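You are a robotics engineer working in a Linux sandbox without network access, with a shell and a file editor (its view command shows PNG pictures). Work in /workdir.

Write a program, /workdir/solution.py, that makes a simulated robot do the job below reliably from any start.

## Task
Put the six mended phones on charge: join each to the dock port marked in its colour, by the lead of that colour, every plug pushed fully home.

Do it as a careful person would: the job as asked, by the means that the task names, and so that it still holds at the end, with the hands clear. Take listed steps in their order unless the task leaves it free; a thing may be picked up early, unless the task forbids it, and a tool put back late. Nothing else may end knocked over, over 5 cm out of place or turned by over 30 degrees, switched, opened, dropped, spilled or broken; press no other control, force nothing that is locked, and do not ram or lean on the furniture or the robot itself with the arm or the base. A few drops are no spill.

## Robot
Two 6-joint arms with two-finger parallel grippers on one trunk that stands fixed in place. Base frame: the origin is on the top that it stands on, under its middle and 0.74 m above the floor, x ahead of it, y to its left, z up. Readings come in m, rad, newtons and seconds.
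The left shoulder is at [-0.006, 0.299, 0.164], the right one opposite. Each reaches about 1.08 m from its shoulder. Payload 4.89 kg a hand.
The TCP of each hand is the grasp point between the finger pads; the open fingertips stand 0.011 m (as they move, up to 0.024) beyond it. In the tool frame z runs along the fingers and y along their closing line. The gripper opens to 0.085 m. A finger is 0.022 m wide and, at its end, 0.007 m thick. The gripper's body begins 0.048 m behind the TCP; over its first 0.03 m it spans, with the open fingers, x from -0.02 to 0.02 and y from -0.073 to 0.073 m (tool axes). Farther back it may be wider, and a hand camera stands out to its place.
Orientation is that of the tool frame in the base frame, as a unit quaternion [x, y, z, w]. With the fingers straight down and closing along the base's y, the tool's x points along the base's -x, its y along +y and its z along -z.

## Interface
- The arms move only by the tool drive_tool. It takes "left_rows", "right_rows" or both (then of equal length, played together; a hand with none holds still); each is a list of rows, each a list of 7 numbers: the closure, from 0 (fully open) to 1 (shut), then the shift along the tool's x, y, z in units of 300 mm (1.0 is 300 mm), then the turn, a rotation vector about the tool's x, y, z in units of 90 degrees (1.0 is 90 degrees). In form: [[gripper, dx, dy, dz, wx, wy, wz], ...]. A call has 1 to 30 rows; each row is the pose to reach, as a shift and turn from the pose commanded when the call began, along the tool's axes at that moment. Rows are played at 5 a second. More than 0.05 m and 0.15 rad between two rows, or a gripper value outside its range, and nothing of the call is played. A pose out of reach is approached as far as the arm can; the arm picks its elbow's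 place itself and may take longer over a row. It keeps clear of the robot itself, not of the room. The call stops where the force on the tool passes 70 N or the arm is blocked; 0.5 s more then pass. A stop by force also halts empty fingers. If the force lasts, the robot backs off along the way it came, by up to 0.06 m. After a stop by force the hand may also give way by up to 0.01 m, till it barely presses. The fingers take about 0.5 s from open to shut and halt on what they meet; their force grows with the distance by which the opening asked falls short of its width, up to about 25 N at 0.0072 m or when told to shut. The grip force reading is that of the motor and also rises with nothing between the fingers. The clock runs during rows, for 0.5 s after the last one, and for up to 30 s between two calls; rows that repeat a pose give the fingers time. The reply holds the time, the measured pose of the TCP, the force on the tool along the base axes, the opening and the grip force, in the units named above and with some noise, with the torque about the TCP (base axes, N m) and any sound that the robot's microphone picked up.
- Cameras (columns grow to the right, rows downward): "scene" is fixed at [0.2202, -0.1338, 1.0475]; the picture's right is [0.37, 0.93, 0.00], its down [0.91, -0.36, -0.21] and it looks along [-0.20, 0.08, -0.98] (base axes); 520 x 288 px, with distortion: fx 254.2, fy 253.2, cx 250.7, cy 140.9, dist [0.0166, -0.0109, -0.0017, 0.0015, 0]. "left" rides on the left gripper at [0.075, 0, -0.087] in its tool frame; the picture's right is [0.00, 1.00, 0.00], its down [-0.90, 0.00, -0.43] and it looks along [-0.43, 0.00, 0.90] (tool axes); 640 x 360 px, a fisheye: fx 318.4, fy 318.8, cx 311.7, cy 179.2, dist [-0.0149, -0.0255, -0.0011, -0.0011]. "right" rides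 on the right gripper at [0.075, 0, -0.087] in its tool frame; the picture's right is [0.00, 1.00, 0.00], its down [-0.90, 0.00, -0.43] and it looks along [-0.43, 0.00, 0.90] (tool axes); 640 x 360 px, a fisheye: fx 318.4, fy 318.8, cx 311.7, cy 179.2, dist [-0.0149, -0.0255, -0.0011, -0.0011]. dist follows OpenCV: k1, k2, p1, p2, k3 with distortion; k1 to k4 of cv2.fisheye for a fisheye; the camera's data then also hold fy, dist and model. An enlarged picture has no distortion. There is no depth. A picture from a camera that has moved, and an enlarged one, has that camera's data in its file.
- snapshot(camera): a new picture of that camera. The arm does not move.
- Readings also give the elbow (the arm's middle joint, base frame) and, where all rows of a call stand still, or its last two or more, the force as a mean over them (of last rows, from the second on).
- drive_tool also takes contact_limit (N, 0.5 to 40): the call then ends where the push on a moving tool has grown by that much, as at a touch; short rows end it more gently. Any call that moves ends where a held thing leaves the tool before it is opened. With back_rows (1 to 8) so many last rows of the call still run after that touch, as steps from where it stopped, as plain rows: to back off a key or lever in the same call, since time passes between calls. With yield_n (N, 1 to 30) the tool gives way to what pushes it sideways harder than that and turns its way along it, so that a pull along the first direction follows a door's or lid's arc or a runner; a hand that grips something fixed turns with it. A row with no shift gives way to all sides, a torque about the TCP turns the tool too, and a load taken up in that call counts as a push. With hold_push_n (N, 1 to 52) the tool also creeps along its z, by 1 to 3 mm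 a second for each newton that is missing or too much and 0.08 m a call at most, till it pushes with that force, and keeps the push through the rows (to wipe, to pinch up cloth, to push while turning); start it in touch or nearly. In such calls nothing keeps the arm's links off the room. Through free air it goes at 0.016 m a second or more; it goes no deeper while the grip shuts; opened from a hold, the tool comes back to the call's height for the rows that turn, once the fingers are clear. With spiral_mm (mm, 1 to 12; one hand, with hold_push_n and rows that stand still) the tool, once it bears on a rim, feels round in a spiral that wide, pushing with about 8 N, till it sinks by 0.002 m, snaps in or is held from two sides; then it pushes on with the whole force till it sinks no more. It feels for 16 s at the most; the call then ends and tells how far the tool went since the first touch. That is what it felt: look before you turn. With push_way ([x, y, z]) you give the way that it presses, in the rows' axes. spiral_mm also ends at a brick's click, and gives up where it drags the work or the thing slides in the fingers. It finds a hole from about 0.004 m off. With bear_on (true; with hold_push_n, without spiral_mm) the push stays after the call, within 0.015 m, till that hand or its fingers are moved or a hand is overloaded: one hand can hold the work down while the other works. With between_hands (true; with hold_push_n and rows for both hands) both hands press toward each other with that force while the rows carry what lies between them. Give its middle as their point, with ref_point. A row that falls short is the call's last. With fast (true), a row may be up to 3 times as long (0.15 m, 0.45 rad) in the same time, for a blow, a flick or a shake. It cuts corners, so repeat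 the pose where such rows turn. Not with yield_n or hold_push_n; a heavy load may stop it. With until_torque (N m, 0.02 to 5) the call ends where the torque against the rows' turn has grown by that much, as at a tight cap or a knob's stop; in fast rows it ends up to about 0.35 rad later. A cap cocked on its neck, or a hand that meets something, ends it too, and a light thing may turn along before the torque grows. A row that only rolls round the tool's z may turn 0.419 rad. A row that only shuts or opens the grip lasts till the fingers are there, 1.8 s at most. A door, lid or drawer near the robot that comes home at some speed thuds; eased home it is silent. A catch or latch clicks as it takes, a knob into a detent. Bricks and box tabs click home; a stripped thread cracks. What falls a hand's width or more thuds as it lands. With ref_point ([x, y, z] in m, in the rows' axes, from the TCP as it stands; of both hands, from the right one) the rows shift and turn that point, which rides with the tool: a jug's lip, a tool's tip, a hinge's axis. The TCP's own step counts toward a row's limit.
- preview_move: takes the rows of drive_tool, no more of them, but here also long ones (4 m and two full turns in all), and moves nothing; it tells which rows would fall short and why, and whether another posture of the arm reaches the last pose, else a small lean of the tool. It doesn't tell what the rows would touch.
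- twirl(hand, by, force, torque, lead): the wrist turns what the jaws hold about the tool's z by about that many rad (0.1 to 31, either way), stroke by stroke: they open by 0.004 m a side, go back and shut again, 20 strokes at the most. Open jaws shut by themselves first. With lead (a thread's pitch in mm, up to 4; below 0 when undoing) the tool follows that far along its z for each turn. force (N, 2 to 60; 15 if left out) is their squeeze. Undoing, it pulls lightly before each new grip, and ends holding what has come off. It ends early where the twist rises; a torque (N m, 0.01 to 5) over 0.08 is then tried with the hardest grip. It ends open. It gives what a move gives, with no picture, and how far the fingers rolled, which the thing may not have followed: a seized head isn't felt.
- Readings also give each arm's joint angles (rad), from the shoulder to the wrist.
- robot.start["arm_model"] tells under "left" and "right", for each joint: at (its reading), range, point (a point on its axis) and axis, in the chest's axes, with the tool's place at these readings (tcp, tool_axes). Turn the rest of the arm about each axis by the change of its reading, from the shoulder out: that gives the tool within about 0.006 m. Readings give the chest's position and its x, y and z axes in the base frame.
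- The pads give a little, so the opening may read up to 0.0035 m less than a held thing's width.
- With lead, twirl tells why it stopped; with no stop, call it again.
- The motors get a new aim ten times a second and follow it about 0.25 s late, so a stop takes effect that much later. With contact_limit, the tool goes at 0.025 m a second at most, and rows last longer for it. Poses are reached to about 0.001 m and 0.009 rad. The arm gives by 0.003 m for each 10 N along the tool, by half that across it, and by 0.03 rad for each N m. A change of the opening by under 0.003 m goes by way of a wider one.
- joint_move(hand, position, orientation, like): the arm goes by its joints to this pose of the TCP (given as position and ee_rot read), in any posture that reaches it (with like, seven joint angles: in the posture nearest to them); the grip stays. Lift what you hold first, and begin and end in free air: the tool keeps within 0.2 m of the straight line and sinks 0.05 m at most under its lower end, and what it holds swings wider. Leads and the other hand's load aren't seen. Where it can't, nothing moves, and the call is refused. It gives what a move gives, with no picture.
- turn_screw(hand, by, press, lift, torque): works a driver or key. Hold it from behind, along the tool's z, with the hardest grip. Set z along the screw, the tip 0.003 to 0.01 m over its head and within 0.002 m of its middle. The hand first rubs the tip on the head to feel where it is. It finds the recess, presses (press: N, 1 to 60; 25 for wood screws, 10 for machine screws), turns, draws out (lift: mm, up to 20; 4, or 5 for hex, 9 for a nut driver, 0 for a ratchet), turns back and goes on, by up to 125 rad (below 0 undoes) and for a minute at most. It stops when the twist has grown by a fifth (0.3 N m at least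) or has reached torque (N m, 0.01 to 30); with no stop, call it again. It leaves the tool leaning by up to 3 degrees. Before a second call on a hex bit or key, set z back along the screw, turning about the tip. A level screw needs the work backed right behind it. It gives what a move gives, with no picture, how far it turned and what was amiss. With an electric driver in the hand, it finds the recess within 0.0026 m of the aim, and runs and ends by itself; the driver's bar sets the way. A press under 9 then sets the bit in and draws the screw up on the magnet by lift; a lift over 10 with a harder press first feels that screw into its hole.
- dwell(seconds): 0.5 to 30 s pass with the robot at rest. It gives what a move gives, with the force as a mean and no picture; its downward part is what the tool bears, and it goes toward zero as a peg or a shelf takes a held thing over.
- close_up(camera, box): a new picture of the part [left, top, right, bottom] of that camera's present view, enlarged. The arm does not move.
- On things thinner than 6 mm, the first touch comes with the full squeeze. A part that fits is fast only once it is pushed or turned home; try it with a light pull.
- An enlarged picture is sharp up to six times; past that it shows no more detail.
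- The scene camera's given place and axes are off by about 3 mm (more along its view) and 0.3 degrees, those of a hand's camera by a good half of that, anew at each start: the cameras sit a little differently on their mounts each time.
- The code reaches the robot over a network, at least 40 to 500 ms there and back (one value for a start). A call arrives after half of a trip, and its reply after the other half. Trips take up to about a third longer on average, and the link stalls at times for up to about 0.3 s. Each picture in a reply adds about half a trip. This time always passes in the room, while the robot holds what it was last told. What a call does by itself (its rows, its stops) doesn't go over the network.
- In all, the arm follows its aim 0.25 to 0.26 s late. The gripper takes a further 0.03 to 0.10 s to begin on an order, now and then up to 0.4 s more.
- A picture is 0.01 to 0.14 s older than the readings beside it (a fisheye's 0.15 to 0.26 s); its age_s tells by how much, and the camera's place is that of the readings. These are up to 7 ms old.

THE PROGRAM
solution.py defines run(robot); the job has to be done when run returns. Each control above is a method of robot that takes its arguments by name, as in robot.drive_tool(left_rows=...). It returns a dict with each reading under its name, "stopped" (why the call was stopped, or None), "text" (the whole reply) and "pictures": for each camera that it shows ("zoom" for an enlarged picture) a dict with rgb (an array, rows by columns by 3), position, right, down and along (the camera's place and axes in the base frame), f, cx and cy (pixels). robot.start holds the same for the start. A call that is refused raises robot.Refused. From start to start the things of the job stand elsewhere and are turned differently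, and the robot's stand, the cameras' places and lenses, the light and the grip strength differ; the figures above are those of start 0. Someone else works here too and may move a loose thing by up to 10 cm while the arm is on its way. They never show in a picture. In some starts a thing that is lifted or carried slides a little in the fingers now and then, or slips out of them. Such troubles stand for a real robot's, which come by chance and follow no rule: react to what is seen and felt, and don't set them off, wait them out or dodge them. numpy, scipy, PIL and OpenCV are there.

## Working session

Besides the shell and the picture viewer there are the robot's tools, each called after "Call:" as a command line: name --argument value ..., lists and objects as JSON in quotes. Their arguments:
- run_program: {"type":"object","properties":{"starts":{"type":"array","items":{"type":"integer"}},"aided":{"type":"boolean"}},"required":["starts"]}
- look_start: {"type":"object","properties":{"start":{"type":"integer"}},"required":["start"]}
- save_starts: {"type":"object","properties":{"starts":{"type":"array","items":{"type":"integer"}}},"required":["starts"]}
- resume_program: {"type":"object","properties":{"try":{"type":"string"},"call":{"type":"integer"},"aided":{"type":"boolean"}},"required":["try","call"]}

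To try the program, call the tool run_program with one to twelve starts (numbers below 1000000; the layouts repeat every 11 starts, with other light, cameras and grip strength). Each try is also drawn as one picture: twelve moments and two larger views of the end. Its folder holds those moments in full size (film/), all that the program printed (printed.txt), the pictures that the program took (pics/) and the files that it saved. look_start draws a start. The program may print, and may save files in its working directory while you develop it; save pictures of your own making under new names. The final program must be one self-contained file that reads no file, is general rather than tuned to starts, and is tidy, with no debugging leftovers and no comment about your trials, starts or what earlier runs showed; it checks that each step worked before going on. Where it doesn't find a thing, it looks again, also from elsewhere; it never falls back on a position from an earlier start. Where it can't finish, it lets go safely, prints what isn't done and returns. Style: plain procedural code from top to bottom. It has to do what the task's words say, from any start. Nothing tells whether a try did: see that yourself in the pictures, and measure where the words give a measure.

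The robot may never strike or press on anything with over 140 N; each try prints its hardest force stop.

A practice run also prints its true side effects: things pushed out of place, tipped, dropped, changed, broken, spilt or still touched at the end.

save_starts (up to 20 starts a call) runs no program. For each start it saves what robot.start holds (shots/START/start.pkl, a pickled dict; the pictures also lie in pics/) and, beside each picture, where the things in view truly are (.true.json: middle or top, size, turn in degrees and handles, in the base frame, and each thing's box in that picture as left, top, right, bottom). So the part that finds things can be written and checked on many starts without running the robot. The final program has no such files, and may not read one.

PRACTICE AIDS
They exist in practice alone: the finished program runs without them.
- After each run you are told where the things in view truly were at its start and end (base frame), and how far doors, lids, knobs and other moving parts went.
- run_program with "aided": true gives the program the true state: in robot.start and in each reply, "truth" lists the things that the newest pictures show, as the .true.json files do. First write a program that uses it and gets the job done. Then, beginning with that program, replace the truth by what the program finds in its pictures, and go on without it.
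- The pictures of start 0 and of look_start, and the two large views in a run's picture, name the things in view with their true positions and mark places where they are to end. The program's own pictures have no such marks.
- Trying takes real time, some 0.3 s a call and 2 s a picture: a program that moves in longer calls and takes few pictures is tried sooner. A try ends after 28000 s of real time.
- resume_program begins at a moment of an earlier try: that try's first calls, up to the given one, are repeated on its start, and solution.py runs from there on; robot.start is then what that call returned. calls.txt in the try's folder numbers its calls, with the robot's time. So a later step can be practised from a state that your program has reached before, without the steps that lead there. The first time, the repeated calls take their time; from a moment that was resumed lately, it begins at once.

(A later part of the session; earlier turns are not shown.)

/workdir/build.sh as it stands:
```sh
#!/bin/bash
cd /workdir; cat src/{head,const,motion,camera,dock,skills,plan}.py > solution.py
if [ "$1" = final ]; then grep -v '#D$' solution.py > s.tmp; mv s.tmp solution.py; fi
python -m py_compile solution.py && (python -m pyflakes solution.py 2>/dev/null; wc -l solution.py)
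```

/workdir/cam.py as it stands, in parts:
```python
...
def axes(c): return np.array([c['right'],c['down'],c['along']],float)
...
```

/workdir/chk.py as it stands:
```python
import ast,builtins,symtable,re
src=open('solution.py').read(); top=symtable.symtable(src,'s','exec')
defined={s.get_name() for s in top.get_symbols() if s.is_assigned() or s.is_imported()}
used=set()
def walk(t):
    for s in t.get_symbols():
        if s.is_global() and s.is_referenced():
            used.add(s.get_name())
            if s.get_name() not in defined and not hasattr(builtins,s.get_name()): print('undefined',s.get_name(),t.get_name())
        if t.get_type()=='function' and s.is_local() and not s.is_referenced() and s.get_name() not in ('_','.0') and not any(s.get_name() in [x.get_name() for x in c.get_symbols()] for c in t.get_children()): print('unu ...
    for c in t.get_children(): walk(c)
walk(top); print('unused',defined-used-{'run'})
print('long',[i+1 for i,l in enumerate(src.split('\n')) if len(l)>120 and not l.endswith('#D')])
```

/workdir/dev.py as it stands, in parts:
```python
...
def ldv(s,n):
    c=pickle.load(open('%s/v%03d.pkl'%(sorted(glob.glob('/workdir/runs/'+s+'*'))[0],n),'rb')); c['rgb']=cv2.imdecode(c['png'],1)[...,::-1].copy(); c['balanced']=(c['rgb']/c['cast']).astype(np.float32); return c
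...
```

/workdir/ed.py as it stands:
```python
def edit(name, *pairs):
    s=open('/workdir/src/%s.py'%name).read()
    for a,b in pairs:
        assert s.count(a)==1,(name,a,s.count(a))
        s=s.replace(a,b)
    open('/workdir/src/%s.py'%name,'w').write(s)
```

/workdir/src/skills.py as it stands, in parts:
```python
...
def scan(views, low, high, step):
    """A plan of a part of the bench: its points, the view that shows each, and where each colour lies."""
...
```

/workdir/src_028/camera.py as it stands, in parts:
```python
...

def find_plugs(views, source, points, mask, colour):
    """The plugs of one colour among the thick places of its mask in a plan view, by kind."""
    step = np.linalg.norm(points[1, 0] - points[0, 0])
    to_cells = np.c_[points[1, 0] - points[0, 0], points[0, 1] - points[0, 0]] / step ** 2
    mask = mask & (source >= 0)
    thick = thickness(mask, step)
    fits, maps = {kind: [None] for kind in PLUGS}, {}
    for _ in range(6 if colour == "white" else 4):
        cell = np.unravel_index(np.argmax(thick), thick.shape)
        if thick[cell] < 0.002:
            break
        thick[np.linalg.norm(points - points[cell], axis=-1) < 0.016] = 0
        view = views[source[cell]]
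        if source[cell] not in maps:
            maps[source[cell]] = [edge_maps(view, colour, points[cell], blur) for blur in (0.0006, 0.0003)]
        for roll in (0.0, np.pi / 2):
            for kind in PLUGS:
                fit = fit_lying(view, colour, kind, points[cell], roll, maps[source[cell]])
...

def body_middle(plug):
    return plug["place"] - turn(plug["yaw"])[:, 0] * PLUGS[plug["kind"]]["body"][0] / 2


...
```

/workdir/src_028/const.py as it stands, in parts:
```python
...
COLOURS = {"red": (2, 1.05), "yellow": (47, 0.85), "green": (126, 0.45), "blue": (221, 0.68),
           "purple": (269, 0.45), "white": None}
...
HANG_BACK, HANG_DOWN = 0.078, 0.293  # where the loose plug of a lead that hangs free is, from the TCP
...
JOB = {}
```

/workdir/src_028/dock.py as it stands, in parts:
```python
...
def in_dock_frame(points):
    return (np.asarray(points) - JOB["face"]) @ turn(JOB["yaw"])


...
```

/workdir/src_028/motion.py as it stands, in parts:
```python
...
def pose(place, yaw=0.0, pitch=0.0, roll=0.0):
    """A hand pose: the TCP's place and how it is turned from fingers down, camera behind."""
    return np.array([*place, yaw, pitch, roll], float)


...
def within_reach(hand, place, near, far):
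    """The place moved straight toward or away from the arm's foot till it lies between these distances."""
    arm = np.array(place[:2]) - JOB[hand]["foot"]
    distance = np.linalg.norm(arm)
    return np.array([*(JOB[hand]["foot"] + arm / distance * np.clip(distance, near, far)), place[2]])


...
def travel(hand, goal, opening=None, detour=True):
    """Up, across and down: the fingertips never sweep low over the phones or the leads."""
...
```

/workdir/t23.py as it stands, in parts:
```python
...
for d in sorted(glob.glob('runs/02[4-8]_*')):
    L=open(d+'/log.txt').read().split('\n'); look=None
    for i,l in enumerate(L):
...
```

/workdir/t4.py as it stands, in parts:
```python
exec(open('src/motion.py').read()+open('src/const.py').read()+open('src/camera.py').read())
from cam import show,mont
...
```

```bash
cd /workdir && cp -r src src_029 && python - <<'E'
from ed import edit
edit('const',('''# The dock: heights above the bench, and the width of the band round a port.
''','''# The dock: heights above the bench, its depth, and the width of the band round a port.
'''),('PHONE_TOP = 0.075\n','PHONE_TOP = 0.075\nDOCK_DEPTH = 0.2\n'),
('''SAFE_HEIGHT = 0.118 ''','''WRIST = 0.32                         # how far the wrist reaches back from the TCP
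SAFE_HEIGHT = 0.118 '''))
edit('skills',
('np.arange(0, 0.2, 0.005)','np.arange(0, DOCK_DEPTH, 0.005)'),
('''        if travel(hand, pose(within_reach(hand, [x + 0.09, y * 0.85, 0.3], 0.27, 0.68), 0, 0.26), opening=0.085):
''','''        place = within_reach(hand, [min(x + 0.09, 0.33), y * 0.85, 0.3], 0.27, 0.68)
        if travel(hand, pose(place, 0, 0.26), opening=0.085):
'''),
('''    """Ways to grip a plug that keep the gripper off the dock and the plugs in it, the plainest first:
    pose and opening. Fingers that are set a little askew turn the plug into line as they shut."""''',
'''    """Ways to grip a plug that keep the hand off the dock, the plugs in it and the wall behind it, the plainest
    first: pose and opening. Fingers that are set a little askew turn the plug into line as they shut."""'''),
('''            if room > 0.002:
''','''            if room > 0.002 and in_dock_frame(tips + axes[:, 2] * WRIST)[0] < DOCK_DEPTH:
'''),
('''def placing(tip, yaw, lean=0.7):
    """The hand's pose that puts the held plug's tip there, level as far as the hand may lean forward."""
    held = JOB["held"]
    pitch = np.clip(-held["pitch"], -0.35, lean)
''','''def levelling(place, lean=0.7):
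    """The hand's pitch that holds the plug level at that place, as far as the wrist may lean toward the wall."""
    room = max(DOCK_DEPTH - in_dock_frame(place)[0], 0) / WRIST
    return np.clip(-JOB["held"]["pitch"], -0.35, min(lean, room))


def placing(tip, yaw, lean=0.7):
    """The hand's pose that puts the held plug's tip there."""
    held, pitch = JOB["held"], levelling(tip, lean)
'''),
('''    level = (JOB["yaw"], np.clip(-held["pitch"], -0.35, 0.7), 0)
''',''),
('''    hover = loose_tip + JOB["inward"] * HANG_BACK
''','''    hover = loose_tip + JOB["inward"] * HANG_BACK
    level = JOB["yaw"], levelling(hover), 0
'''),
)
E
cat > t25.py <<'E'
from dev import *
import sys,re
log=lambda *a: None
src=open('src/camera.py').read(); f=src[src.index('def find_plugs'):src.index('def body_middle')]
exec(f.replace('def find_plugs','def find2').replace('< 0.002:','< 0.0016:'))
run=sys.argv[1]; L=open(glob.glob('runs/'+run+'*')[0]+'/log.txt').read().split('\n'); v=0; S=[]; home=set(); T=[0,0]; n=0
JOB.update(home=set(),ends={'left':.306,'right':-.307},failures={},curl=1)
for l in L:
    if l.startswith('    view'): v=int(l.split()[1])
    if l.startswith('  lead') and v not in S: S.append(v)
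for v in S[::2]:
    views=[ldv(run,k) for k in (v-2,v-1,v)]
    P,src_,M=scan(views,(-0.035,-0.37),(0.19,0.37),0.001)
    for c in COLOURS:
        t=time.time(); a=find_plugs(views,src_,P,M[c],c); T[0]+=time.time()-t; t=time.time(); b=find2(views,src_,P,M[c],c); T[1]+=time.time()-t; n+=1
        d=lambda a:{k:(np.round(p['place'][:2]*1000).tolist(),round(p['score'],2),round(p['roll'])) for k,p in a.items()}
        if d(a)!=d(b): print(run,v,c,d(a),d(b))
print(run,n,T)
E
for r in 027_start55 027_start57 027_start62 026_start51 026_start44 027_start65; do python t25.py $r & done; wait
```

```text
       red {'large': [([0.172, 0.008], 0.78, 0), ([0.181, 0.05], 0.37, 0)], 'small': [([0.172, 0.005], 0.4, 0), ([0.182, 0.053], 0.77, 0)]}
       yellow {'large': [([0.145, 0.227], 0.68, 0), ([0.161, 0.272], 0.37, 0), ([0.16, 0.269], 0.53, 2)], 'small': [([0.146, 0.23], 0.37, 0), ([0.16, 0.27], 0.69, 0), ([0.161, 0.272], 0.39, 2)]}
       green {'large': [([0.198, -0.155], 0.42, 0), ([0.177, -0.117], 0.38, 0)], 'small': [([0.176, -0.115], 0.77, 0)]}
       blue {'large': [([0.157, 0.133], 0.74, 0), ([0.164, 0.176], 0.38, 0)], 'small': [([0.157, 0.13], 0.36, 0), ([0.165, 0.179], 0.77, 0)]}
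       purple {'large': [([0.156, -0.077], 0.72, 0), ([0.147, -0.029], 0.37, 0)], 'small': [([0.155, -0.074], 0.4, 0), ([0.148, -0.031], 0.74, 0)]}
       white {'large': [([0.125, -0.248], 0.96, 0), ([0.104, -0.204], 0.44, 0)], 'small': [([0.122, -0.247], 0.65, 0), ([0.105, -0.206], 0.98, 0)]}
       red {'large': [([0.173, 0.007], 0.77, 0), ([0.181, 0.049], 0.38, 0)], 'small': [([0.172, 0.004], 0.4, 0), ([0.182, 0.052], 0.77, 0)]}
       yellow {'large': [([0.144, 0.226], 0.69, 0), ([0.146, 0.23], 0.35, 2), ([0.161, 0.272], 0.38, 0), ([0.16, 0.268], 0.54, 2)], 'small': [([0.145, 0.23], 0.37, 0), ([0.16, 0.27], 0.7, 0), ([0.16, 0.271], 0.4, 2)]}
       green {'large': [([0.196, -0.156], 0.5, 0), ([0.174, -0.119], 0.38, 0), ([0.194, -0.157], 0.42, 0)], 'small': [([0.173, -0.116], 0.76, 0)]}
       blue {'large': [], 'small': []}
       purple {'large': [([0.156, -0.078], 0.73, 0), ([0.148, -0.03], 0.38, 0)], 'small': [([0.155, -0.075], 0.41, 0), ([0.148, -0.032], 0.74, 0)]}
       white {'large': [], 'small': []}
       red {'large': [([0.157, 0.235], 0.4, 0)], 'small': [([0.156, 0.237], 0.78, 0)]}
       yellow {'large': [([0.163, 0.122], 0.36, 0), ([0.162, 0.123], 0.38, 2)], 'small': [([0.161, 0.121], 0.68, 0), ([0.164, 0.123], 0.37, 2)]}
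       green {'large': [([0.198, -0.157], 0.41, 0), ([0.174, -0.115], 0.37, 0)], 'small': [([0.176, -0.117], 0.76, 0)]}
       blue {'large': [], 'small': []}
       purple {'large': [([0.155, -0.078], 0.73, 0), ([0.147, -0.03], 0.38, 0)], 'small': [([0.155, -0.076], 0.41, 0), ([0.148, -0.033], 0.76, 0)]}
       white {'large': [], 'small': []}
       red {'large': [([0.157, 0.236], 0.39, 0)], 'small': [([0.156, 0.238], 0.78, 0)]}
       yellow {'large': [([0.159, 0.122], 0.36, 0), ([0.163, 0.124], 0.38, 2)], 'small': [([0.161, 0.122], 0.67, 0), ([0.165, 0.124], 0.37, 2)]}
       green {'large': [([0.195, 0.08], 0.45, 2), ([0.195, 0.08], 0.45, 2)], 'small': [([0.196, 0.081], 0.59, 0), ([0.194, 0.081], 0.49, 0), ([0.191, 0.082], 0.36, 2)]}
       blue {'large': [], 'small': []}
       purple {'large': [], 'small': [([0.197, -0.198], 0.49, 0)]}
       white {'large': [], 'small': []}
       red {'large': [([0.157, 0.236], 0.39, 0)], 'small': [([0.155, 0.238], 0.78, 0)]}
       yellow {'large': [([0.159, 0.122], 0.36, 0), ([0.163, 0.124], 0.38, 2)], 'small': [([0.161, 0.122], 0.68, 0), ([0.164, 0.124], 0.37, 2)]}
       green {'large': [], 'small': []}
       blue {'large': [], 'small': []}
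       purple {'large': [], 'small': [([0.197, -0.199], 0.49, 0)]}
       white {'large': [], 'small': []}
       red {'large': [([0.157, 0.235], 0.4, 0)], 'small': [([0.156, 0.237], 0.78, 0)]}
       yellow {'large': [([0.159, 0.121], 0.37, 0), ([0.162, 0.123], 0.38, 2)], 'small': [([0.161, 0.121], 0.67, 0), ([0.164, 0.123], 0.37, 2)]}
       green {'large': [], 'small': []}
       blue {'large': [([0.157, -0.017], 0.39, 0)], 'small': [([0.158, -0.019], 0.77, 0)]}
       purple {'large': [], 'small': [([0.197, -0.199], 0.49, 0)]}
       white {'large': [([0.16, -0.138], 0.38, 0)], 'small': [([0.163, -0.135], 0.97, 0)]}
       red {'large': [([0.144, 0.229], 0.39, 0)], 'small': [([0.142, 0.231], 0.78, 0)]}
       yellow {'large': [], 'small': []}
       green {'large': [], 'small': []}
       blue {'large': [([0.144, -0.033], 0.39, 0)], 'small': [([0.143, -0.031], 0.78, 0)]}
       purple {'large': [], 'small': [([0.198, -0.2], 0.5, 0)]}
       white {'large': [], 'small': []}
       red {'large': [([0.144, 0.23], 0.39, 0)], 'small': [([0.142, 0.232], 0.78, 0)]}
       yellow {'large': [], 'small': []}
       green {'large': [], 'small': []}
       blue {'large': [([0.145, -0.032], 0.39, 0)], 'small': [([0.143, -0.03], 0.76, 0)]}
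       purple {'large': [], 'small': []}
       white {'large': [], 'small': []}
026_start44 48 [32.341830253601074, 37.280412912368774]
       red {'large': [([0.111, 0.043], 0.74, 0), ([0.11, 0.092], 0.37, 0)], 'small': [([0.11, 0.04], 0.4, 0), ([0.11, 0.09], 0.75, 0)]}
       yellow {'large': [([0.086, 0.23], 0.68, 0), ([0.061, 0.266], 0.56, 2)], 'small': [([0.088, 0.227], 0.37, 0), ([0.06, 0.267], 0.68, 0), ([0.061, 0.265], 0.42, 2)]}
       green {'large': [([0.187, -0.173], 0.74, 0), ([0.167, -0.129], 0.36, 0)], 'small': [([0.186, -0.17], 0.41, 0), ([0.169, -0.131], 0.74, 0)]}
       blue {'large': [([0.181, 0.037], 0.77, 0)], 'small': [([0.18, 0.035], 0.42, 0)]}
       purple {'large': [([0.186, -0.012], 0.38, 0)], 'small': [([0.186, -0.009], 0.74, 0)]}
       white {'large': [([0.1, -0.263], 0.95, 0), ([0.088, -0.215], 0.4, 0), ([0.109, -0.263], 0.44, 0), ([0.108, -0.259], 0.45, 2)], 'small': [([0.098, -0.261], 0.63, 0), ([0.087, -0.218], 0.98, 0), ([0.108, -0.26], 0.5, 0), ([0.108, -0.259], 0.44, 2)]}
       red {'large': [([0.113, 0.026], 0.75, 0), ([0.185, 0.057], 0.37, 0)], 'small': [([0.11, 0.026], 0.36, 0), ([0.188, 0.058], 0.77, 0)]}
       yellow {'large': [([0.086, 0.228], 0.67, 0), ([0.06, 0.264], 0.56, 2)], 'small': [([0.087, 0.226], 0.36, 0), ([0.058, 0.265], 0.68, 0), ([0.06, 0.263], 0.42, 2)]}
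       green {'large': [([0.187, -0.173], 0.75, 0), ([0.167, -0.129], 0.36, 0)], 'small': [([0.185, -0.171], 0.41, 0), ([0.168, -0.131], 0.75, 0)]}
       blue {'large': [], 'small': []}
       purple {'large': [], 'small': []}
       white {'large': [([0.1, -0.264], 0.94, 0), ([0.087, -0.216], 0.38, 0), ([0.108, -0.264], 0.45, 0), ([0.108, -0.26], 0.46, 2)], 'small': [([0.097, -0.262], 0.62, 0), ([0.086, -0.219], 0.97, 0), ([0.108, -0.262], 0.5, 0), ([0.108, -0.26], 0.45, 2)]}
       red {'large': [], 'small': []}
       yellow {'large': [([0.156, 0.117], 0.36, 0), ([0.16, 0.119], 0.37, 2)], 'small': [([0.158, 0.117], 0.66, 0), ([0.162, 0.119], 0.35, 2)]}
       green {'large': [([0.187, -0.174], 0.75, 0), ([0.167, -0.13], 0.36, 0)], 'small': [([0.186, -0.171], 0.4, 0), ([0.168, -0.132], 0.76, 0)]}
       blue {'large': [], 'small': []}
       purple {'large': [], 'small': []}
       white {'large': [([0.1, -0.265], 0.95, 0), ([0.088, -0.217], 0.39, 0), ([0.107, -0.26], 0.51, 0), ([0.109, -0.262], 0.5, 2)], 'small': [([0.098, -0.263], 0.63, 0), ([0.086, -0.22], 0.98, 0), ([0.109, -0.263], 0.52, 0), ([0.108, -0.261], 0.43, 2)]}
       red {'large': [([0.162, 0.239], 0.38, 0)], 'small': [([0.16, 0.241], 0.77, 0)]}
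       yellow {'large': [([0.16, 0.12], 0.37, 2)], 'small': [([0.159, 0.118], 0.68, 0), ([0.162, 0.12], 0.36, 2)]}
       green {'large': [([0.196, 0.078], 0.38, 2)], 'small': [([0.197, 0.079], 0.51, 0)]}
       blue {'large': [], 'small': []}
       purple {'large': [], 'small': []}
       white {'large': [([0.1, -0.263], 0.94, 0), ([0.109, -0.263], 0.45, 0), ([0.108, -0.259], 0.45, 2)], 'small': [([0.098, -0.262], 0.63, 0), ([0.086, -0.219], 0.96, 0), ([0.108, -0.26], 0.49, 0), ([0.108, -0.259], 0.43, 2)]}
       red {'large': [([0.161, 0.239], 0.37, 0)], 'small': [([0.16, 0.242], 0.77, 0)]}
       yellow {'large': [([0.161, 0.12], 0.35, 0), ([0.16, 0.121], 0.37, 2)], 'small': [([0.159, 0.119], 0.67, 0), ([0.161, 0.12], 0.37, 2)]}
       green {'large': [([0.197, 0.079], 0.38, 2)], 'small': [([0.197, 0.08], 0.5, 0)]}
       blue {'large': [], 'small': []}
       purple {'large': [], 'small': [([0.197, -0.193], 0.49, 0)]}
       white {'large': [], 'small': [([0.156, -0.142], 0.96, 0)]}
       red {'large': [([0.149, 0.233], 0.38, 0)], 'small': [([0.147, 0.235], 0.77, 0)]}
       yellow {'large': [], 'small': []}
       green {'large': [([0.196, 0.078], 0.38, 2)], 'small': [([0.197, 0.079], 0.5, 0)]}
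       blue {'large': [([0.157, -0.021], 0.38, 0)], 'small': [([0.158, -0.023], 0.76, 0)]}
       purple {'large': [], 'small': [([0.196, -0.194], 0.49, 0)]}
       white {'large': [([0.153, -0.148], 0.38, 0)], 'small': [([0.156, -0.144], 0.95, 0)]}
       red {'large': [([0.149, 0.233], 0.38, 0)], 'small': [([0.147, 0.235], 0.77, 0)]}
       yellow {'large': [], 'small': []}
       green {'large': [], 'small': []}
       blue {'large': [([0.146, -0.032], 0.37, 0)], 'small': [([0.144, -0.031], 0.75, 0)]}
       purple {'large': [], 'small': [([0.196, -0.194], 0.49, 0)]}
       white {'large': [], 'small': []}
       red {'large': [([0.15, 0.234], 0.37, 0)], 'small': [([0.148, 0.236], 0.76, 0)]}
       yellow {'large': [], 'small': []}
       green {'large': [], 'small': []}
       blue {'large': [], 'small': []}
       purple {'large': [], 'small': []}
       white {'large': [], 'small': []}
027_start57 48 [33.21977877616882, 38.62125778198242]
       red {'large': [([0.173, 0.007], 0.78, 0), ([0.181, 0.049], 0.38, 0)], 'small': [([0.172, 0.004], 0.4, 0), ([0.182, 0.052], 0.78, 0)]}
       yellow {'large': [([0.145, 0.226], 0.68, 0), ([0.161, 0.272], 0.37, 0), ([0.16, 0.268], 0.54, 2)], 'small': [([0.145, 0.23], 0.36, 0), ([0.16, 0.269], 0.68, 0), ([0.161, 0.271], 0.38, 2)]}
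       green {'large': [([0.174, -0.113], 0.37, 0)], 'small': [([0.176, -0.116], 0.77, 0)]}
       blue {'large': [([0.157, 0.132], 0.75, 0), ([0.164, 0.175], 0.38, 0)], 'small': [([0.158, 0.135], 0.41, 0), ([0.165, 0.178], 0.76, 0)]}
       purple {'large': [([0.156, -0.078], 0.73, 0), ([0.148, -0.03], 0.38, 0)], 'small': [([0.155, -0.075], 0.4, 0), ([0.148, -0.032], 0.76, 0)]}
       white {'large': [([0.125, -0.249], 0.97, 0), ([0.106, -0.204], 0.41, 0)], 'small': [([0.123, -0.248], 0.65, 0), ([0.105, -0.207], 0.99, 0)]}
       red {'large': [([0.173, 0.007], 0.71, 0), ([0.182, 0.051], 0.53, 2)], 'small': [([0.172, 0.005], 0.38, 0), ([0.182, 0.052], 0.71, 0), ([0.181, 0.05], 0.43, 2)]}
       yellow {'large': [([0.144, 0.226], 0.64, 0), ([0.161, 0.272], 0.35, 0), ([0.16, 0.269], 0.5, 2)], 'small': [([0.145, 0.23], 0.35, 0), ([0.16, 0.27], 0.64, 0), ([0.161, 0.272], 0.37, 2)]}
       green {'large': [([0.198, -0.156], 0.37, 0), ([0.175, -0.117], 0.49, 2)], 'small': [([0.176, -0.116], 0.68, 0), ([0.176, -0.119], 0.42, 2)]}
       blue {'large': [], 'small': []}
       purple {'large': [([0.155, -0.078], 0.68, 0), ([0.155, -0.075], 0.4, 2), ([0.148, -0.03], 0.35, 0), ([0.148, -0.032], 0.41, 2)], 'small': [([0.155, -0.076], 0.4, 0), ([0.148, -0.033], 0.69, 0), ([0.147, -0.03], 0.38, 2)]}
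       white {'large': [], 'small': []}
       red {'large': [([0.165, 0.243], 0.36, 0), ([0.164, 0.244], 0.48, 2)], 'small': [([0.164, 0.245], 0.72, 0), ([0.165, 0.242], 0.42, 2)]}
       yellow {'large': [([0.162, 0.123], 0.36, 2)], 'small': [([0.16, 0.121], 0.63, 0), ([0.164, 0.123], 0.35, 2)]}
       green {'large': [([0.198, -0.156], 0.37, 0), ([0.175, -0.117], 0.49, 2)], 'small': [([0.176, -0.116], 0.68, 0), ([0.176, -0.119], 0.43, 2)]}
       blue {'large': [], 'small': []}
       purple {'large': [([0.155, -0.078], 0.68, 0), ([0.156, -0.08], 0.36, 2), ([0.148, -0.032], 0.41, 2)], 'small': [([0.154, -0.076], 0.39, 0), ([0.148, -0.033], 0.68, 0), ([0.147, -0.03], 0.38, 2)]}
       white {'large': [], 'small': []}
       red {'large': [([0.165, 0.243], 0.39, 0)], 'small': [([0.164, 0.245], 0.79, 0)]}
       yellow {'large': [([0.158, 0.121], 0.36, 0), ([0.162, 0.123], 0.38, 2)], 'small': [([0.16, 0.121], 0.67, 0), ([0.164, 0.123], 0.36, 2)]}
       green {'large': [], 'small': [([0.199, 0.069], 0.42, 0)]}
       blue {'large': [], 'small': []}
       purple {'large': [], 'small': []}
       white {'large': [], 'small': []}
       red {'large': [([0.165, 0.243], 0.36, 0)], 'small': [([0.164, 0.245], 0.72, 0)]}
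       yellow {'large': [([0.162, 0.123], 0.37, 2)], 'small': [([0.16, 0.121], 0.63, 0), ([0.164, 0.123], 0.35, 2)]}
       green {'large': [], 'small': [([0.199, 0.069], 0.38, 0)]}
       blue {'large': [([0.165, -0.029], 0.36, 0), ([0.163, -0.027], 0.46, 2)], 'small': [([0.163, -0.027], 0.7, 0), ([0.164, -0.029], 0.39, 2)]}
       purple {'large': [], 'small': []}
       white {'large': [([0.158, -0.14], 0.44, 0)], 'small': [([0.161, -0.137], 0.94, 0)]}
       red {'large': [([0.152, 0.234], 0.36, 0), ([0.151, 0.235], 0.46, 2)], 'small': [([0.151, 0.236], 0.72, 0), ([0.152, 0.234], 0.41, 2)]}
       yellow {'large': [], 'small': []}
       green {'large': [], 'small': [([0.199, 0.068], 0.39, 0)]}
       blue {'large': [([0.151, -0.034], 0.43, 2)], 'small': [([0.15, -0.034], 0.7, 0), ([0.152, -0.036], 0.4, 2)]}
       purple {'large': [], 'small': []}
       white {'large': [], 'small': []}
       red {'large': [([0.153, 0.234], 0.39, 0)], 'small': [([0.151, 0.236], 0.78, 0)]}
       yellow {'large': [], 'small': []}
       green {'large': [], 'small': []}
       blue {'large': [([0.152, -0.035], 0.38, 0)], 'small': [([0.151, -0.034], 0.76, 0)]}
       purple {'large': [], 'small': []}
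       white {'large': [], 'small': []}
027_start55 42 [34.10028648376465, 38.38747811317444]
       red {'large': [([0.197, 0.038], 0.52, 0), ([0.195, 0.083], 0.48, 2), ([0.195, 0.083], 0.48, 2)], 'small': [([0.195, 0.085], 0.6, 0), ([0.195, 0.082], 0.36, 2), ([0.194, 0.084], 0.48, 0), ([0.195, 0.082], 0.36, 2)]}
       yellow {'large': [([0.059, 0.152], 0.65, 0), ([0.065, 0.2], 0.37, 0), ([0.065, 0.2], 0.39, 2)], 'small': [([0.059, 0.156], 0.37, 0), ([0.065, 0.198], 0.65, 0), ([0.065, 0.202], 0.37, 2)]}
       green {'large': [([0.124, -0.186], 0.8, 0), ([0.126, -0.142], 0.41, 0)], 'small': [([0.124, -0.189], 0.41, 0), ([0.126, -0.139], 0.79, 0)]}
       blue {'large': [([0.192, 0.207], 0.67, 0), ([0.167, 0.242], 0.37, 0), ([0.192, 0.207], 0.67, 0)], 'small': [([0.165, 0.245], 0.76, 0)]}
       purple {'large': [([0.179, -0.114], 0.37, 0)], 'small': [([0.178, -0.112], 0.75, 0)]}
       white {'large': [([0.194, -0.286], 0.71, 0), ([0.194, -0.288], 0.48, 2), ([0.19, -0.243], 0.4, 0), ([0.194, -0.286], 0.82, 0)], 'small': [([0.193, -0.285], 0.56, 0), ([0.172, -0.293], 0.38, 2), ([0.188, -0.24], 0.95, 0), ([0.193, -0.285], 0.56, 0)]}
       red {'large': [([0.197, 0.038], 0.48, 0), ([0.195, 0.083], 0.44, 2), ([0.196, 0.038], 0.48, 0)], 'small': [([0.195, 0.084], 0.56, 0)]}
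       yellow {'large': [([0.06, 0.15], 0.65, 0), ([0.066, 0.198], 0.36, 0), ([0.066, 0.198], 0.36, 2)], 'small': [([0.06, 0.154], 0.39, 0), ([0.066, 0.196], 0.64, 0), ([0.065, 0.193], 0.35, 2)]}
       green {'large': [([0.125, -0.187], 0.73, 0), ([0.126, -0.142], 0.35, 0), ([0.127, -0.14], 0.53, 2)], 'small': [([0.124, -0.19], 0.4, 0), ([0.126, -0.14], 0.72, 0), ([0.126, -0.142], 0.43, 2)]}
       blue {'large': [], 'small': []}
       purple {'large': [([0.179, -0.111], 0.55, 2)], 'small': [([0.179, -0.112], 0.68, 0), ([0.178, -0.11], 0.43, 2)]}
       white {'large': [], 'small': []}
< truncated lines 154-168 >
...], 0.42, 2)], 'small': [([0.195, 0.075], 0.56, 0), ([0.194, 0.074], 0.55, 0), ([0.194, 0.076], 0.37, 2)]}
       blue {'large': [([0.156, -0.03], 0.37, 0)], 'small': [([0.158, -0.032], 0.72, 0)]}
       purple {'large': [], 'small': [([0.196, -0.193], 0.54, 0)]}
       white {'large': [([0.164, -0.138], 0.4, 0)], 'small': [([0.167, -0.135], 0.94, 0)]}
       red {'large': [([0.154, 0.237], 0.36, 0), ([0.152, 0.238], 0.45, 2)], 'small': [([0.152, 0.239], 0.71, 0), ([0.154, 0.237], 0.4, 2)]}
       yellow {'large': [], 'small': []}
       green {'large': [([0.194, 0.074], 0.44, 2)], 'small': [([0.195, 0.075], 0.56, 0)]}
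       blue {'large': [([0.153, -0.033], 0.39, 2)], 'small': [([0.152, -0.032], 0.7, 0), ([0.154, -0.034], 0.39, 2)]}
       purple {'large': [], 'small': [([0.196, -0.193], 0.54, 0)]}
       white {'large': [], 'small': []}
       red {'large': [([0.154, 0.238], 0.38, 0)], 'small': [([0.152, 0.24], 0.78, 0)]}
       yellow {'large': [], 'small': []}
       green {'large': [], 'small': []}
       blue {'large': [([0.152, -0.033], 0.38, 0)], 'small': [([0.151, -0.031], 0.77, 0)]}
       purple {'large': [], 'small': []}
       white {'large': [], 'small': []}
027_start65 42 [34.19691467285156, 40.74545073509216]
       red {'large': [([0.195, 0.052], 0.4, 2), ([0.195, 0.052], 0.4, 2)], 'small': [([0.196, 0.053], 0.61, 0), ([0.195, 0.053], 0.53, 0)]}
       yellow {'large': [([0.159, 0.238], 0.69, 0), ([0.169, 0.279], 0.35, 0), ([0.17, 0.281], 0.56, 2)], 'small': [([0.159, 0.235], 0.36, 0), ([0.17, 0.282], 0.69, 0), ([0.169, 0.279], 0.41, 2)]}
       green {'large': [([0.075, -0.1], 0.72, 0), ([0.07, -0.056], 0.38, 0)], 'small': [([0.074, -0.097], 0.45, 0), ([0.07, -0.054], 0.77, 0)]}
       blue {'large': [([0.159, 0.118], 0.77, 0), ([0.176, 0.158], 0.38, 0)], 'small': [([0.16, 0.121], 0.4, 0), ([0.177, 0.161], 0.78, 0)]}
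       purple {'large': [([0.18, -0.197], 0.75, 0)], 'small': [([0.182, -0.194], 0.39, 0)]}
       white {'large': [([0.122, -0.32], 0.89, 0)], 'small': [([0.121, -0.322], 0.6, 0), ([0.148, -0.282], 0.91, 0)]}
       red {'large': [([0.195, 0.053], 0.39, 2), ([0.195, 0.053], 0.39, 2)], 'small': [([0.196, 0.054], 0.57, 0), ([0.195, 0.054], 0.51, 0)]}
       yellow {'large': [([0.159, 0.238], 0.67, 0), ([0.17, 0.282], 0.55, 2)], 'small': [([0.158, 0.235], 0.36, 0), ([0.17, 0.283], 0.68, 0), ([0.169, 0.281], 0.4, 2)]}
       green {'large': [([0.074, -0.099], 0.68, 0), ([0.07, -0.055], 0.36, 0)], 'small': [([0.073, -0.097], 0.46, 0), ([0.07, -0.053], 0.73, 0)]}
       blue {'large': [], 'small': []}
       purple {'large': [([0.18, -0.207], 0.73, 0)], 'small': [([0.178, -0.21], 0.4, 0)]}
       white {'large': [([0.121, -0.321], 0.86, 0), ([0.128, -0.322], 0.43, 0), ([0.127, -0.323], 0.44, 2)], 'small': [([0.121, -0.319], 0.58, 0), ([0.146, -0.282], 0.92, 0), ([0.128, -0.325], 0.49, 0), ([0.128, -0.324], 0.45, 2)]}
       red {'large': [([0.195, 0.054], 0.39, 2), ([0.195, 0.054], 0.39, 2)], 'small': [([0.196, 0.054], 0.58, 0), ([0.194, 0.054], 0.45, 0)]}
       yellow {'large': [([0.162, 0.129], 0.35, 0), ([0.166, 0.131], 0.37, 2)], 'small': [([0.164, 0.129], 0.66, 0), ([0.168, 0.131], 0.36, 2)]}
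       green {'large': [([0.074, -0.099], 0.68, 0), ([0.074, -0.101], 0.35, 2), ([0.069, -0.055], 0.35, 0)], 'small': [([0.073, -0.097], 0.47, 0), ([0.069, -0.053], 0.73, 0)]}
       blue {'large': [], 'small': []}
       purple {'large': [([0.18, -0.207], 0.73, 0)], 'small': [([0.179, -0.209], 0.39, 0)]}
       white {'large': [([0.122, -0.32], 0.87, 0), ([0.146, -0.287], 0.39, 0), ([0.127, -0.323], 0.44, 0), ([0.128, -0.323], 0.45, 2)], 'small': [([0.121, -0.319], 0.58, 0), ([0.147, -0.282], 0.92, 0), ([0.128, -0.325], 0.49, 0), ([0.127, -0.325], 0.46, 2)]}
       red {'large': [([0.163, 0.245], 0.37, 0)], 'small': [([0.162, 0.248], 0.75, 0)]}
       yellow {'large': [([0.166, 0.131], 0.37, 2)], 'small': [([0.164, 0.129], 0.66, 0), ([0.168, 0.131], 0.36, 2)]}
       green {'large': [([0.197, 0.074], 0.36, 2)], 'small': [([0.198, 0.075], 0.41, 0)]}
       blue {'large': [], 'small': []}
       purple {'large': [([0.18, -0.207], 0.73, 0)], 'small': [([0.179, -0.209], 0.38, 0)]}
       white {'large': [([0.122, -0.321], 0.86, 0), ([0.146, -0.286], 0.39, 0)], 'small': [([0.121, -0.319], 0.57, 0), ([0.147, -0.282], 0.92, 0)]}
       red {'large': [([0.163, 0.244], 0.38, 0)], 'small': [([0.162, 0.247], 0.79, 0)]}
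       yellow {'large': [([0.167, 0.129], 0.36, 0), ([0.167, 0.13], 0.38, 2)], 'small': [([0.165, 0.128], 0.68, 0), ([0.168, 0.13], 0.36, 2)]}
       green {'large': [([0.197, 0.074], 0.38, 2)], 'small': [([0.198, 0.075], 0.43, 0)]}
       blue {'large': [], 'small': []}
       purple {'large': [], 'small': []}
       white {'large': [([0.122, -0.321], 0.89, 0), ([0.147, -0.287], 0.37, 0)], 'small': [([0.121, -0.322], 0.61, 0), ([0.148, -0.282], 0.91, 0)]}
       red {'large': [([0.164, 0.244], 0.39, 0)], 'small': [([0.162, 0.247], 0.79, 0)]}
       yellow {'large': [([0.163, 0.128], 0.36, 0), ([0.167, 0.13], 0.38, 2)], 'small': [([0.165, 0.128], 0.68, 0), ([0.169, 0.13], 0.36, 2)]}
       green {'large': [([0.197, 0.073], 0.38, 2)], 'small': [([0.198, 0.074], 0.42, 0)]}
       blue {'large': [], 'small': []}
       purple {'large': [], 'small': []}
       white {'large': [([0.152, -0.09], 0.93, 0), ([0.154, -0.066], 0.4, 0), ([0.16, -0.092], 0.42, 0), ([0.16, -0.089], 0.47, 2)], 'small': [([0.15, -0.089], 0.64, 0), ([0.152, -0.061], 0.93, 0), ([0.16, -0.09], 0.53, 0), ([0.16, -0.088], 0.45, 2)]}
       red {'large': [([0.163, 0.245], 0.37, 0)], 'small': [([0.162, 0.248], 0.76, 0)]}
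       yellow {'large': [([0.166, 0.131], 0.37, 2)], 'small': [([0.164, 0.129], 0.66, 0), ([0.168, 0.131], 0.36, 2)]}
       green {'large': [([0.197, 0.074], 0.36, 2)], 'small': [([0.198, 0.075], 0.4, 0)]}
       blue {'large': [([0.161, -0.024], 0.38, 0)], 'small': [([0.159, -0.022], 0.75, 0)]}
       purple {'large': [], 'small': []}
       white {'large': [([0.15, -0.142], 0.38, 0)], 'small': [([0.153, -0.138], 0.91, 0)]}
       red {'large': [([0.163, 0.244], 0.38, 0)], 'small': [([0.162, 0.247], 0.79, 0)]}
       yellow {'large': [([0.167, 0.129], 0.36, 0), ([0.167, 0.13], 0.38, 2)], 'small': [([0.165, 0.128], 0.68, 0), ([0.169, 0.13], 0.36, 2)]}
       green {'large': [([0.197, 0.073], 0.38, 2)], 'small': [([0.198, 0.074], 0.42, 0)]}
       blue {'large': [([0.147, -0.028], 0.39, 0)], 'small': [([0.146, -0.027], 0.78, 0)]}
       purple {'large': [([0.176, -0.208], 0.4, 0)], 'small': [([0.175, -0.205], 0.77, 0)]}
       white {'large': [], 'small': []}
       red {'large': [([0.163, 0.245], 0.38, 0)], 'small': [([0.162, 0.247], 0.79, 0)]}
       yellow {'large': [([0.163, 0.128], 0.36, 0), ([0.167, 0.13], 0.37, 2)], 'small': [([0.165, 0.128], 0.68, 0), ([0.168, 0.13], 0.37, 2)]}
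       green {'large': [], 'small': []}
       blue {'large': [([0.148, -0.028], 0.4, 0)], 'small': [([0.146, -0.027], 0.78, 0)]}
       purple {'large': [], 'small': []}
       white {'large': [], 'small': []}
       red {'large': [([0.15, 0.236], 0.38, 0)], 'small': [([0.148, 0.238], 0.79, 0)]}
       yellow {'large': [], 'small': []}
       green {'large': [], 'small': []}
       blue {'large': [], 'small': []}
       purple {'large': [], 'small': []}
       white {'large': [], 'small': []}
026_start51 60 [39.018115282058716, 45.790513038635254]
       red {'large': [([0.195, 0.053], 0.4, 2), ([0.195, 0.053], 0.4, 2)], 'small': [([0.196, 0.054], 0.6, 0), ([0.195, 0.054], 0.53, 0), ([0.191, 0.05], 0.37, 2)]}
       yellow {'large': [([0.159, 0.238], 0.68, 0), ([0.169, 0.28], 0.35, 0), ([0.17, 0.282], 0.57, 2)], 'small': [([0.158, 0.236], 0.35, 0), ([0.17, 0.283], 0.69, 0), ([0.169, 0.281], 0.41, 2)]}
       green {'large': [([0.074, -0.099], 0.71, 0), ([0.074, -0.101], 0.38, 2), ([0.069, -0.055], 0.37, 0)], 'small': [([0.074, -0.102], 0.44, 0), ([0.069, -0.053], 0.76, 0)]}
       blue {'large': [([0.158, 0.119], 0.74, 0), ([0.175, 0.159], 0.38, 0)], 'small': [([0.159, 0.121], 0.4, 0), ([0.176, 0.161], 0.77, 0)]}
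       purple {'large': [([0.18, -0.197], 0.75, 0)], 'small': [([0.181, -0.194], 0.39, 0)]}
       white {'large': [([0.121, -0.32], 0.87, 0), ([0.146, -0.287], 0.37, 0)], 'small': [([0.119, -0.322], 0.62, 0), ([0.146, -0.282], 0.88, 0)]}
       red {'large': [([0.195, 0.056], 0.4, 2)], 'small': [([0.195, 0.057], 0.58, 0)]}
       yellow {'large': [([0.159, 0.241], 0.67, 0), ([0.169, 0.283], 0.35, 0), ([0.17, 0.285], 0.55, 2)], 'small': [([0.158, 0.238], 0.36, 0), ([0.17, 0.286], 0.68, 0), ([0.169, 0.283], 0.4, 2)]}
       green {'large': [([0.074, -0.097], 0.69, 0), ([0.074, -0.099], 0.36, 2), ([0.069, -0.053], 0.37, 0)], 'small': [([0.073, -0.095], 0.47, 0), ([0.069, -0.051], 0.74, 0)]}
       blue {'large': [], 'small': []}
       purple {'large': [], 'small': []}
       white {'large': [([0.122, -0.318], 0.85, 0), ([0.146, -0.284], 0.4, 0)], 'small': [([0.121, -0.317], 0.61, 0), ([0.146, -0.28], 0.91, 0)]}
       red {'large': [([0.164, 0.25], 0.38, 0)], 'small': [([0.163, 0.253], 0.75, 0)]}
       yellow {'large': [([0.168, 0.134], 0.35, 0), ([0.164, 0.133], 0.37, 2)], 'small': [([0.166, 0.133], 0.67, 0), ([0.17, 0.135], 0.36, 2)]}
       green {'large': [([0.074, -0.097], 0.69, 0), ([0.074, -0.099], 0.37, 2), ([0.069, -0.054], 0.37, 0)], 'small': [([0.073, -0.095], 0.47, 0), ([0.069, -0.051], 0.74, 0)]}
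       blue {'large': [], 'small': []}
       purple {'large': [], 'small': []}
       white {'large': [([0.122, -0.319], 0.87, 0), ([0.146, -0.285], 0.4, 0)], 'small': [([0.121, -0.318], 0.62, 0), ([0.147, -0.28], 0.91, 0)]}
       red {'large': [([0.164, 0.249], 0.38, 0)], 'small': [([0.163, 0.251], 0.77, 0)]}
       yellow {'large': [([0.164, 0.13], 0.36, 0), ([0.168, 0.132], 0.37, 2)], 'small': [([0.166, 0.131], 0.68, 0), ([0.169, 0.133], 0.37, 2)]}
       green {'large': [], 'small': []}
       blue {'large': [], 'small': []}
       purple {'large': [], 'small': []}
       white {'large': [([0.122, -0.32], 0.88, 0), ([0.146, -0.287], 0.38, 0)], 'small': [([0.12, -0.322], 0.63, 0), ([0.146, -0.282], 0.89, 0)]}
       red {'large': [([0.165, 0.248], 0.38, 0)], 'small': [([0.163, 0.251], 0.77, 0)]}
       yellow {'large': [([0.164, 0.13], 0.36, 0), ([0.168, 0.132], 0.38, 2)], 'small': [([0.166, 0.131], 0.68, 0), ([0.17, 0.133], 0.36, 2)]}
       green {'large': [], 'small': []}
       blue {'large': [], 'small': []}
       purple {'large': [], 'small': []}
       white {'large': [([0.153, -0.09], 0.89, 0), ([0.156, -0.065], 0.4, 0)], 'small': [([0.151, -0.089], 0.65, 0), ([0.154, -0.061], 0.93, 0)]}
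       red {'large': [([0.164, 0.251], 0.38, 0)], 'small': [([0.162, 0.254], 0.75, 0)]}
       yellow {'large': [([0.168, 0.134], 0.35, 0), ([0.167, 0.135], 0.37, 2)], 'small': [([0.166, 0.134], 0.66, 0), ([0.169, 0.136], 0.36, 2)]}
       green {'large': [], 'small': []}
       blue {'large': [], 'small': []}
       purple {'large': [], 'small': []}
       white {'large': [([0.148, -0.141], 0.38, 0)], 'small': [([0.151, -0.138], 0.94, 0)]}
       red {'large': [([0.164, 0.248], 0.38, 0)], 'small': [([0.163, 0.25], 0.77, 0)]}
       yellow {'large': [([0.164, 0.13], 0.36, 0), ([0.167, 0.132], 0.37, 2)], 'small': [([0.166, 0.13], 0.68, 0), ([0.169, 0.132], 0.36, 2)]}
       green {'large': [], 'small': []}
       blue {'large': [([0.163, -0.023], 0.39, 0)], 'small': [([0.161, -0.021], 0.77, 0)]}
       purple {'large': [], 'small': []}
       white {'large': [([0.149, -0.143], 0.45, 0)], 'small': [([0.152, -0.14], 0.96, 0)]}
       red {'large': [([0.165, 0.248], 0.38, 0)], 'small': [([0.163, 0.251], 0.77, 0)]}
       yellow {'large': [([0.164, 0.13], 0.36, 0), ([0.168, 0.132], 0.37, 2)], 'small': [([0.166, 0.131], 0.68, 0), ([0.17, 0.133], 0.36, 2)]}
       green {'large': [], 'small': []}
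       blue {'large': [([0.162, -0.022], 0.39, 0)], 'small': [([0.161, -0.02], 0.77, 0)]}
       purple {'large': [([0.155, -0.205], 0.43, 0), ([0.149, -0.207], 0.38, 0)], 'small': []}
       white {'large': [([0.149, -0.142], 0.42, 0)], 'small': [([0.152, -0.14], 0.95, 0)]}
       red {'large': [([0.164, 0.248], 0.38, 0)], 'small': [([0.163, 0.251], 0.78, 0)]}
       yellow {'large': [([0.168, 0.131], 0.36, 0), ([0.168, 0.132], 0.38, 2)], 'small': [([0.166, 0.131], 0.69, 0), ([0.169, 0.133], 0.36, 2)]}
       green {'large': [], 'small': []}
       blue {'large': [([0.163, -0.022], 0.39, 0)], 'small': [([0.161, -0.021], 0.77, 0)]}
       purple {'large': [([0.155, -0.206], 0.43, 0), ([0.15, -0.208], 0.43, 0)], 'small': []}
       white {'large': [([0.149, -0.143], 0.43, 0)], 'small': [([0.152, -0.14], 0.96, 0)]}
       red {'large': [([0.151, 0.237], 0.38, 0)], 'small': [([0.149, 0.239], 0.78, 0)]}
       yellow {'large': [], 'small': []}
       green {'large': [], 'small': []}
       blue {'large': [([0.163, -0.023], 0.39, 0)], 'small': [([0.161, -0.021], 0.77, 0)]}
       purple {'large': [([0.155, -0.206], 0.44, 0)], 'small': [([0.155, -0.205], 0.51, 0)]}
       white {'large': [([0.149, -0.143], 0.43, 0)], 'small': [([0.152, -0.141], 0.95, 0)]}
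       red {'large': [], 'small': []}
       yellow {'large': [], 'small': []}
       green {'large': [], 'small': []}
       blue {'large': [([0.162, -0.023], 0.38, 0)], 'small': [([0.161, -0.021], 0.77, 0)]}
       purple {'large': [([0.155, -0.205], 0.44, 0), ([0.15, -0.207], 0.42, 0)], 'small': []}
       white {'large': [([0.149, -0.143], 0.45, 0)], 'small': [([0.152, -0.14], 0.96, 0)]}
       red {'large': [], 'small': []}
       yellow {'large': [], 'small': []}
       green {'large': [], 'small': []}
       blue {'large': [([0.15, -0.027], 0.38, 0)], 'small': [([0.148, -0.026], 0.77, 0)]}
       purple {'large': [([0.155, -0.205], 0.44, 0), ([0.15, -0.208], 0.41, 0)], 'small': []}
       white {'large': [], 'small': []}
       red {'large': [], 'small': []}
       yellow {'large': [], 'small': []}
       green {'large': [], 'small': []}
       blue {'large': [], 'small': []}
       purple {'large': [([0.155, -0.205], 0.42, 0), ([0.15, -0.207], 0.4, 0)], 'small': []}
       white {'large': [], 'small': []}
       red {'large': [], 'small': []}
       yellow {'large': [], 'small': []}
       green {'large': [], 'small': []}
       blue {'large': [], 'small': []}
       purple {'large': [], 'small': []}
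       white {'large': [], 'small': []}
       red {'large': [], 'small': []}
       yellow {'large': [], 'small': []}
       green {'large': [], 'small': []}
       blue {'large': [], 'small': []}
       purple {'large': [([0.155, -0.204], 0.42, 0), ([0.15, -0.206], 0.39, 0)], 'small': [([0.156, -0.203], 0.54, 0)]}
       white {'large': [], 'small': []}
       red {'large': [], 'small': []}
       yellow {'large': [], 'small': []}
       green {'large': [], 'small': []}
       blue {'large': [], 'small': []}
       purple {'large': [], 'small': []}
       white {'large': [], 'small': []}
027_start62 96 [39.83083987236023, 44.44791793823242]
```

```bash
cd /workdir && python - <<'E'
from ed import edit
edit('camera',('if thick[cell] < 0.002:','if thick[cell] < 0.0016:'))
E
./build.sh && python chk.py | grep -v "unused local"
```

```text
1384 solution.py
unused set()
long []
```

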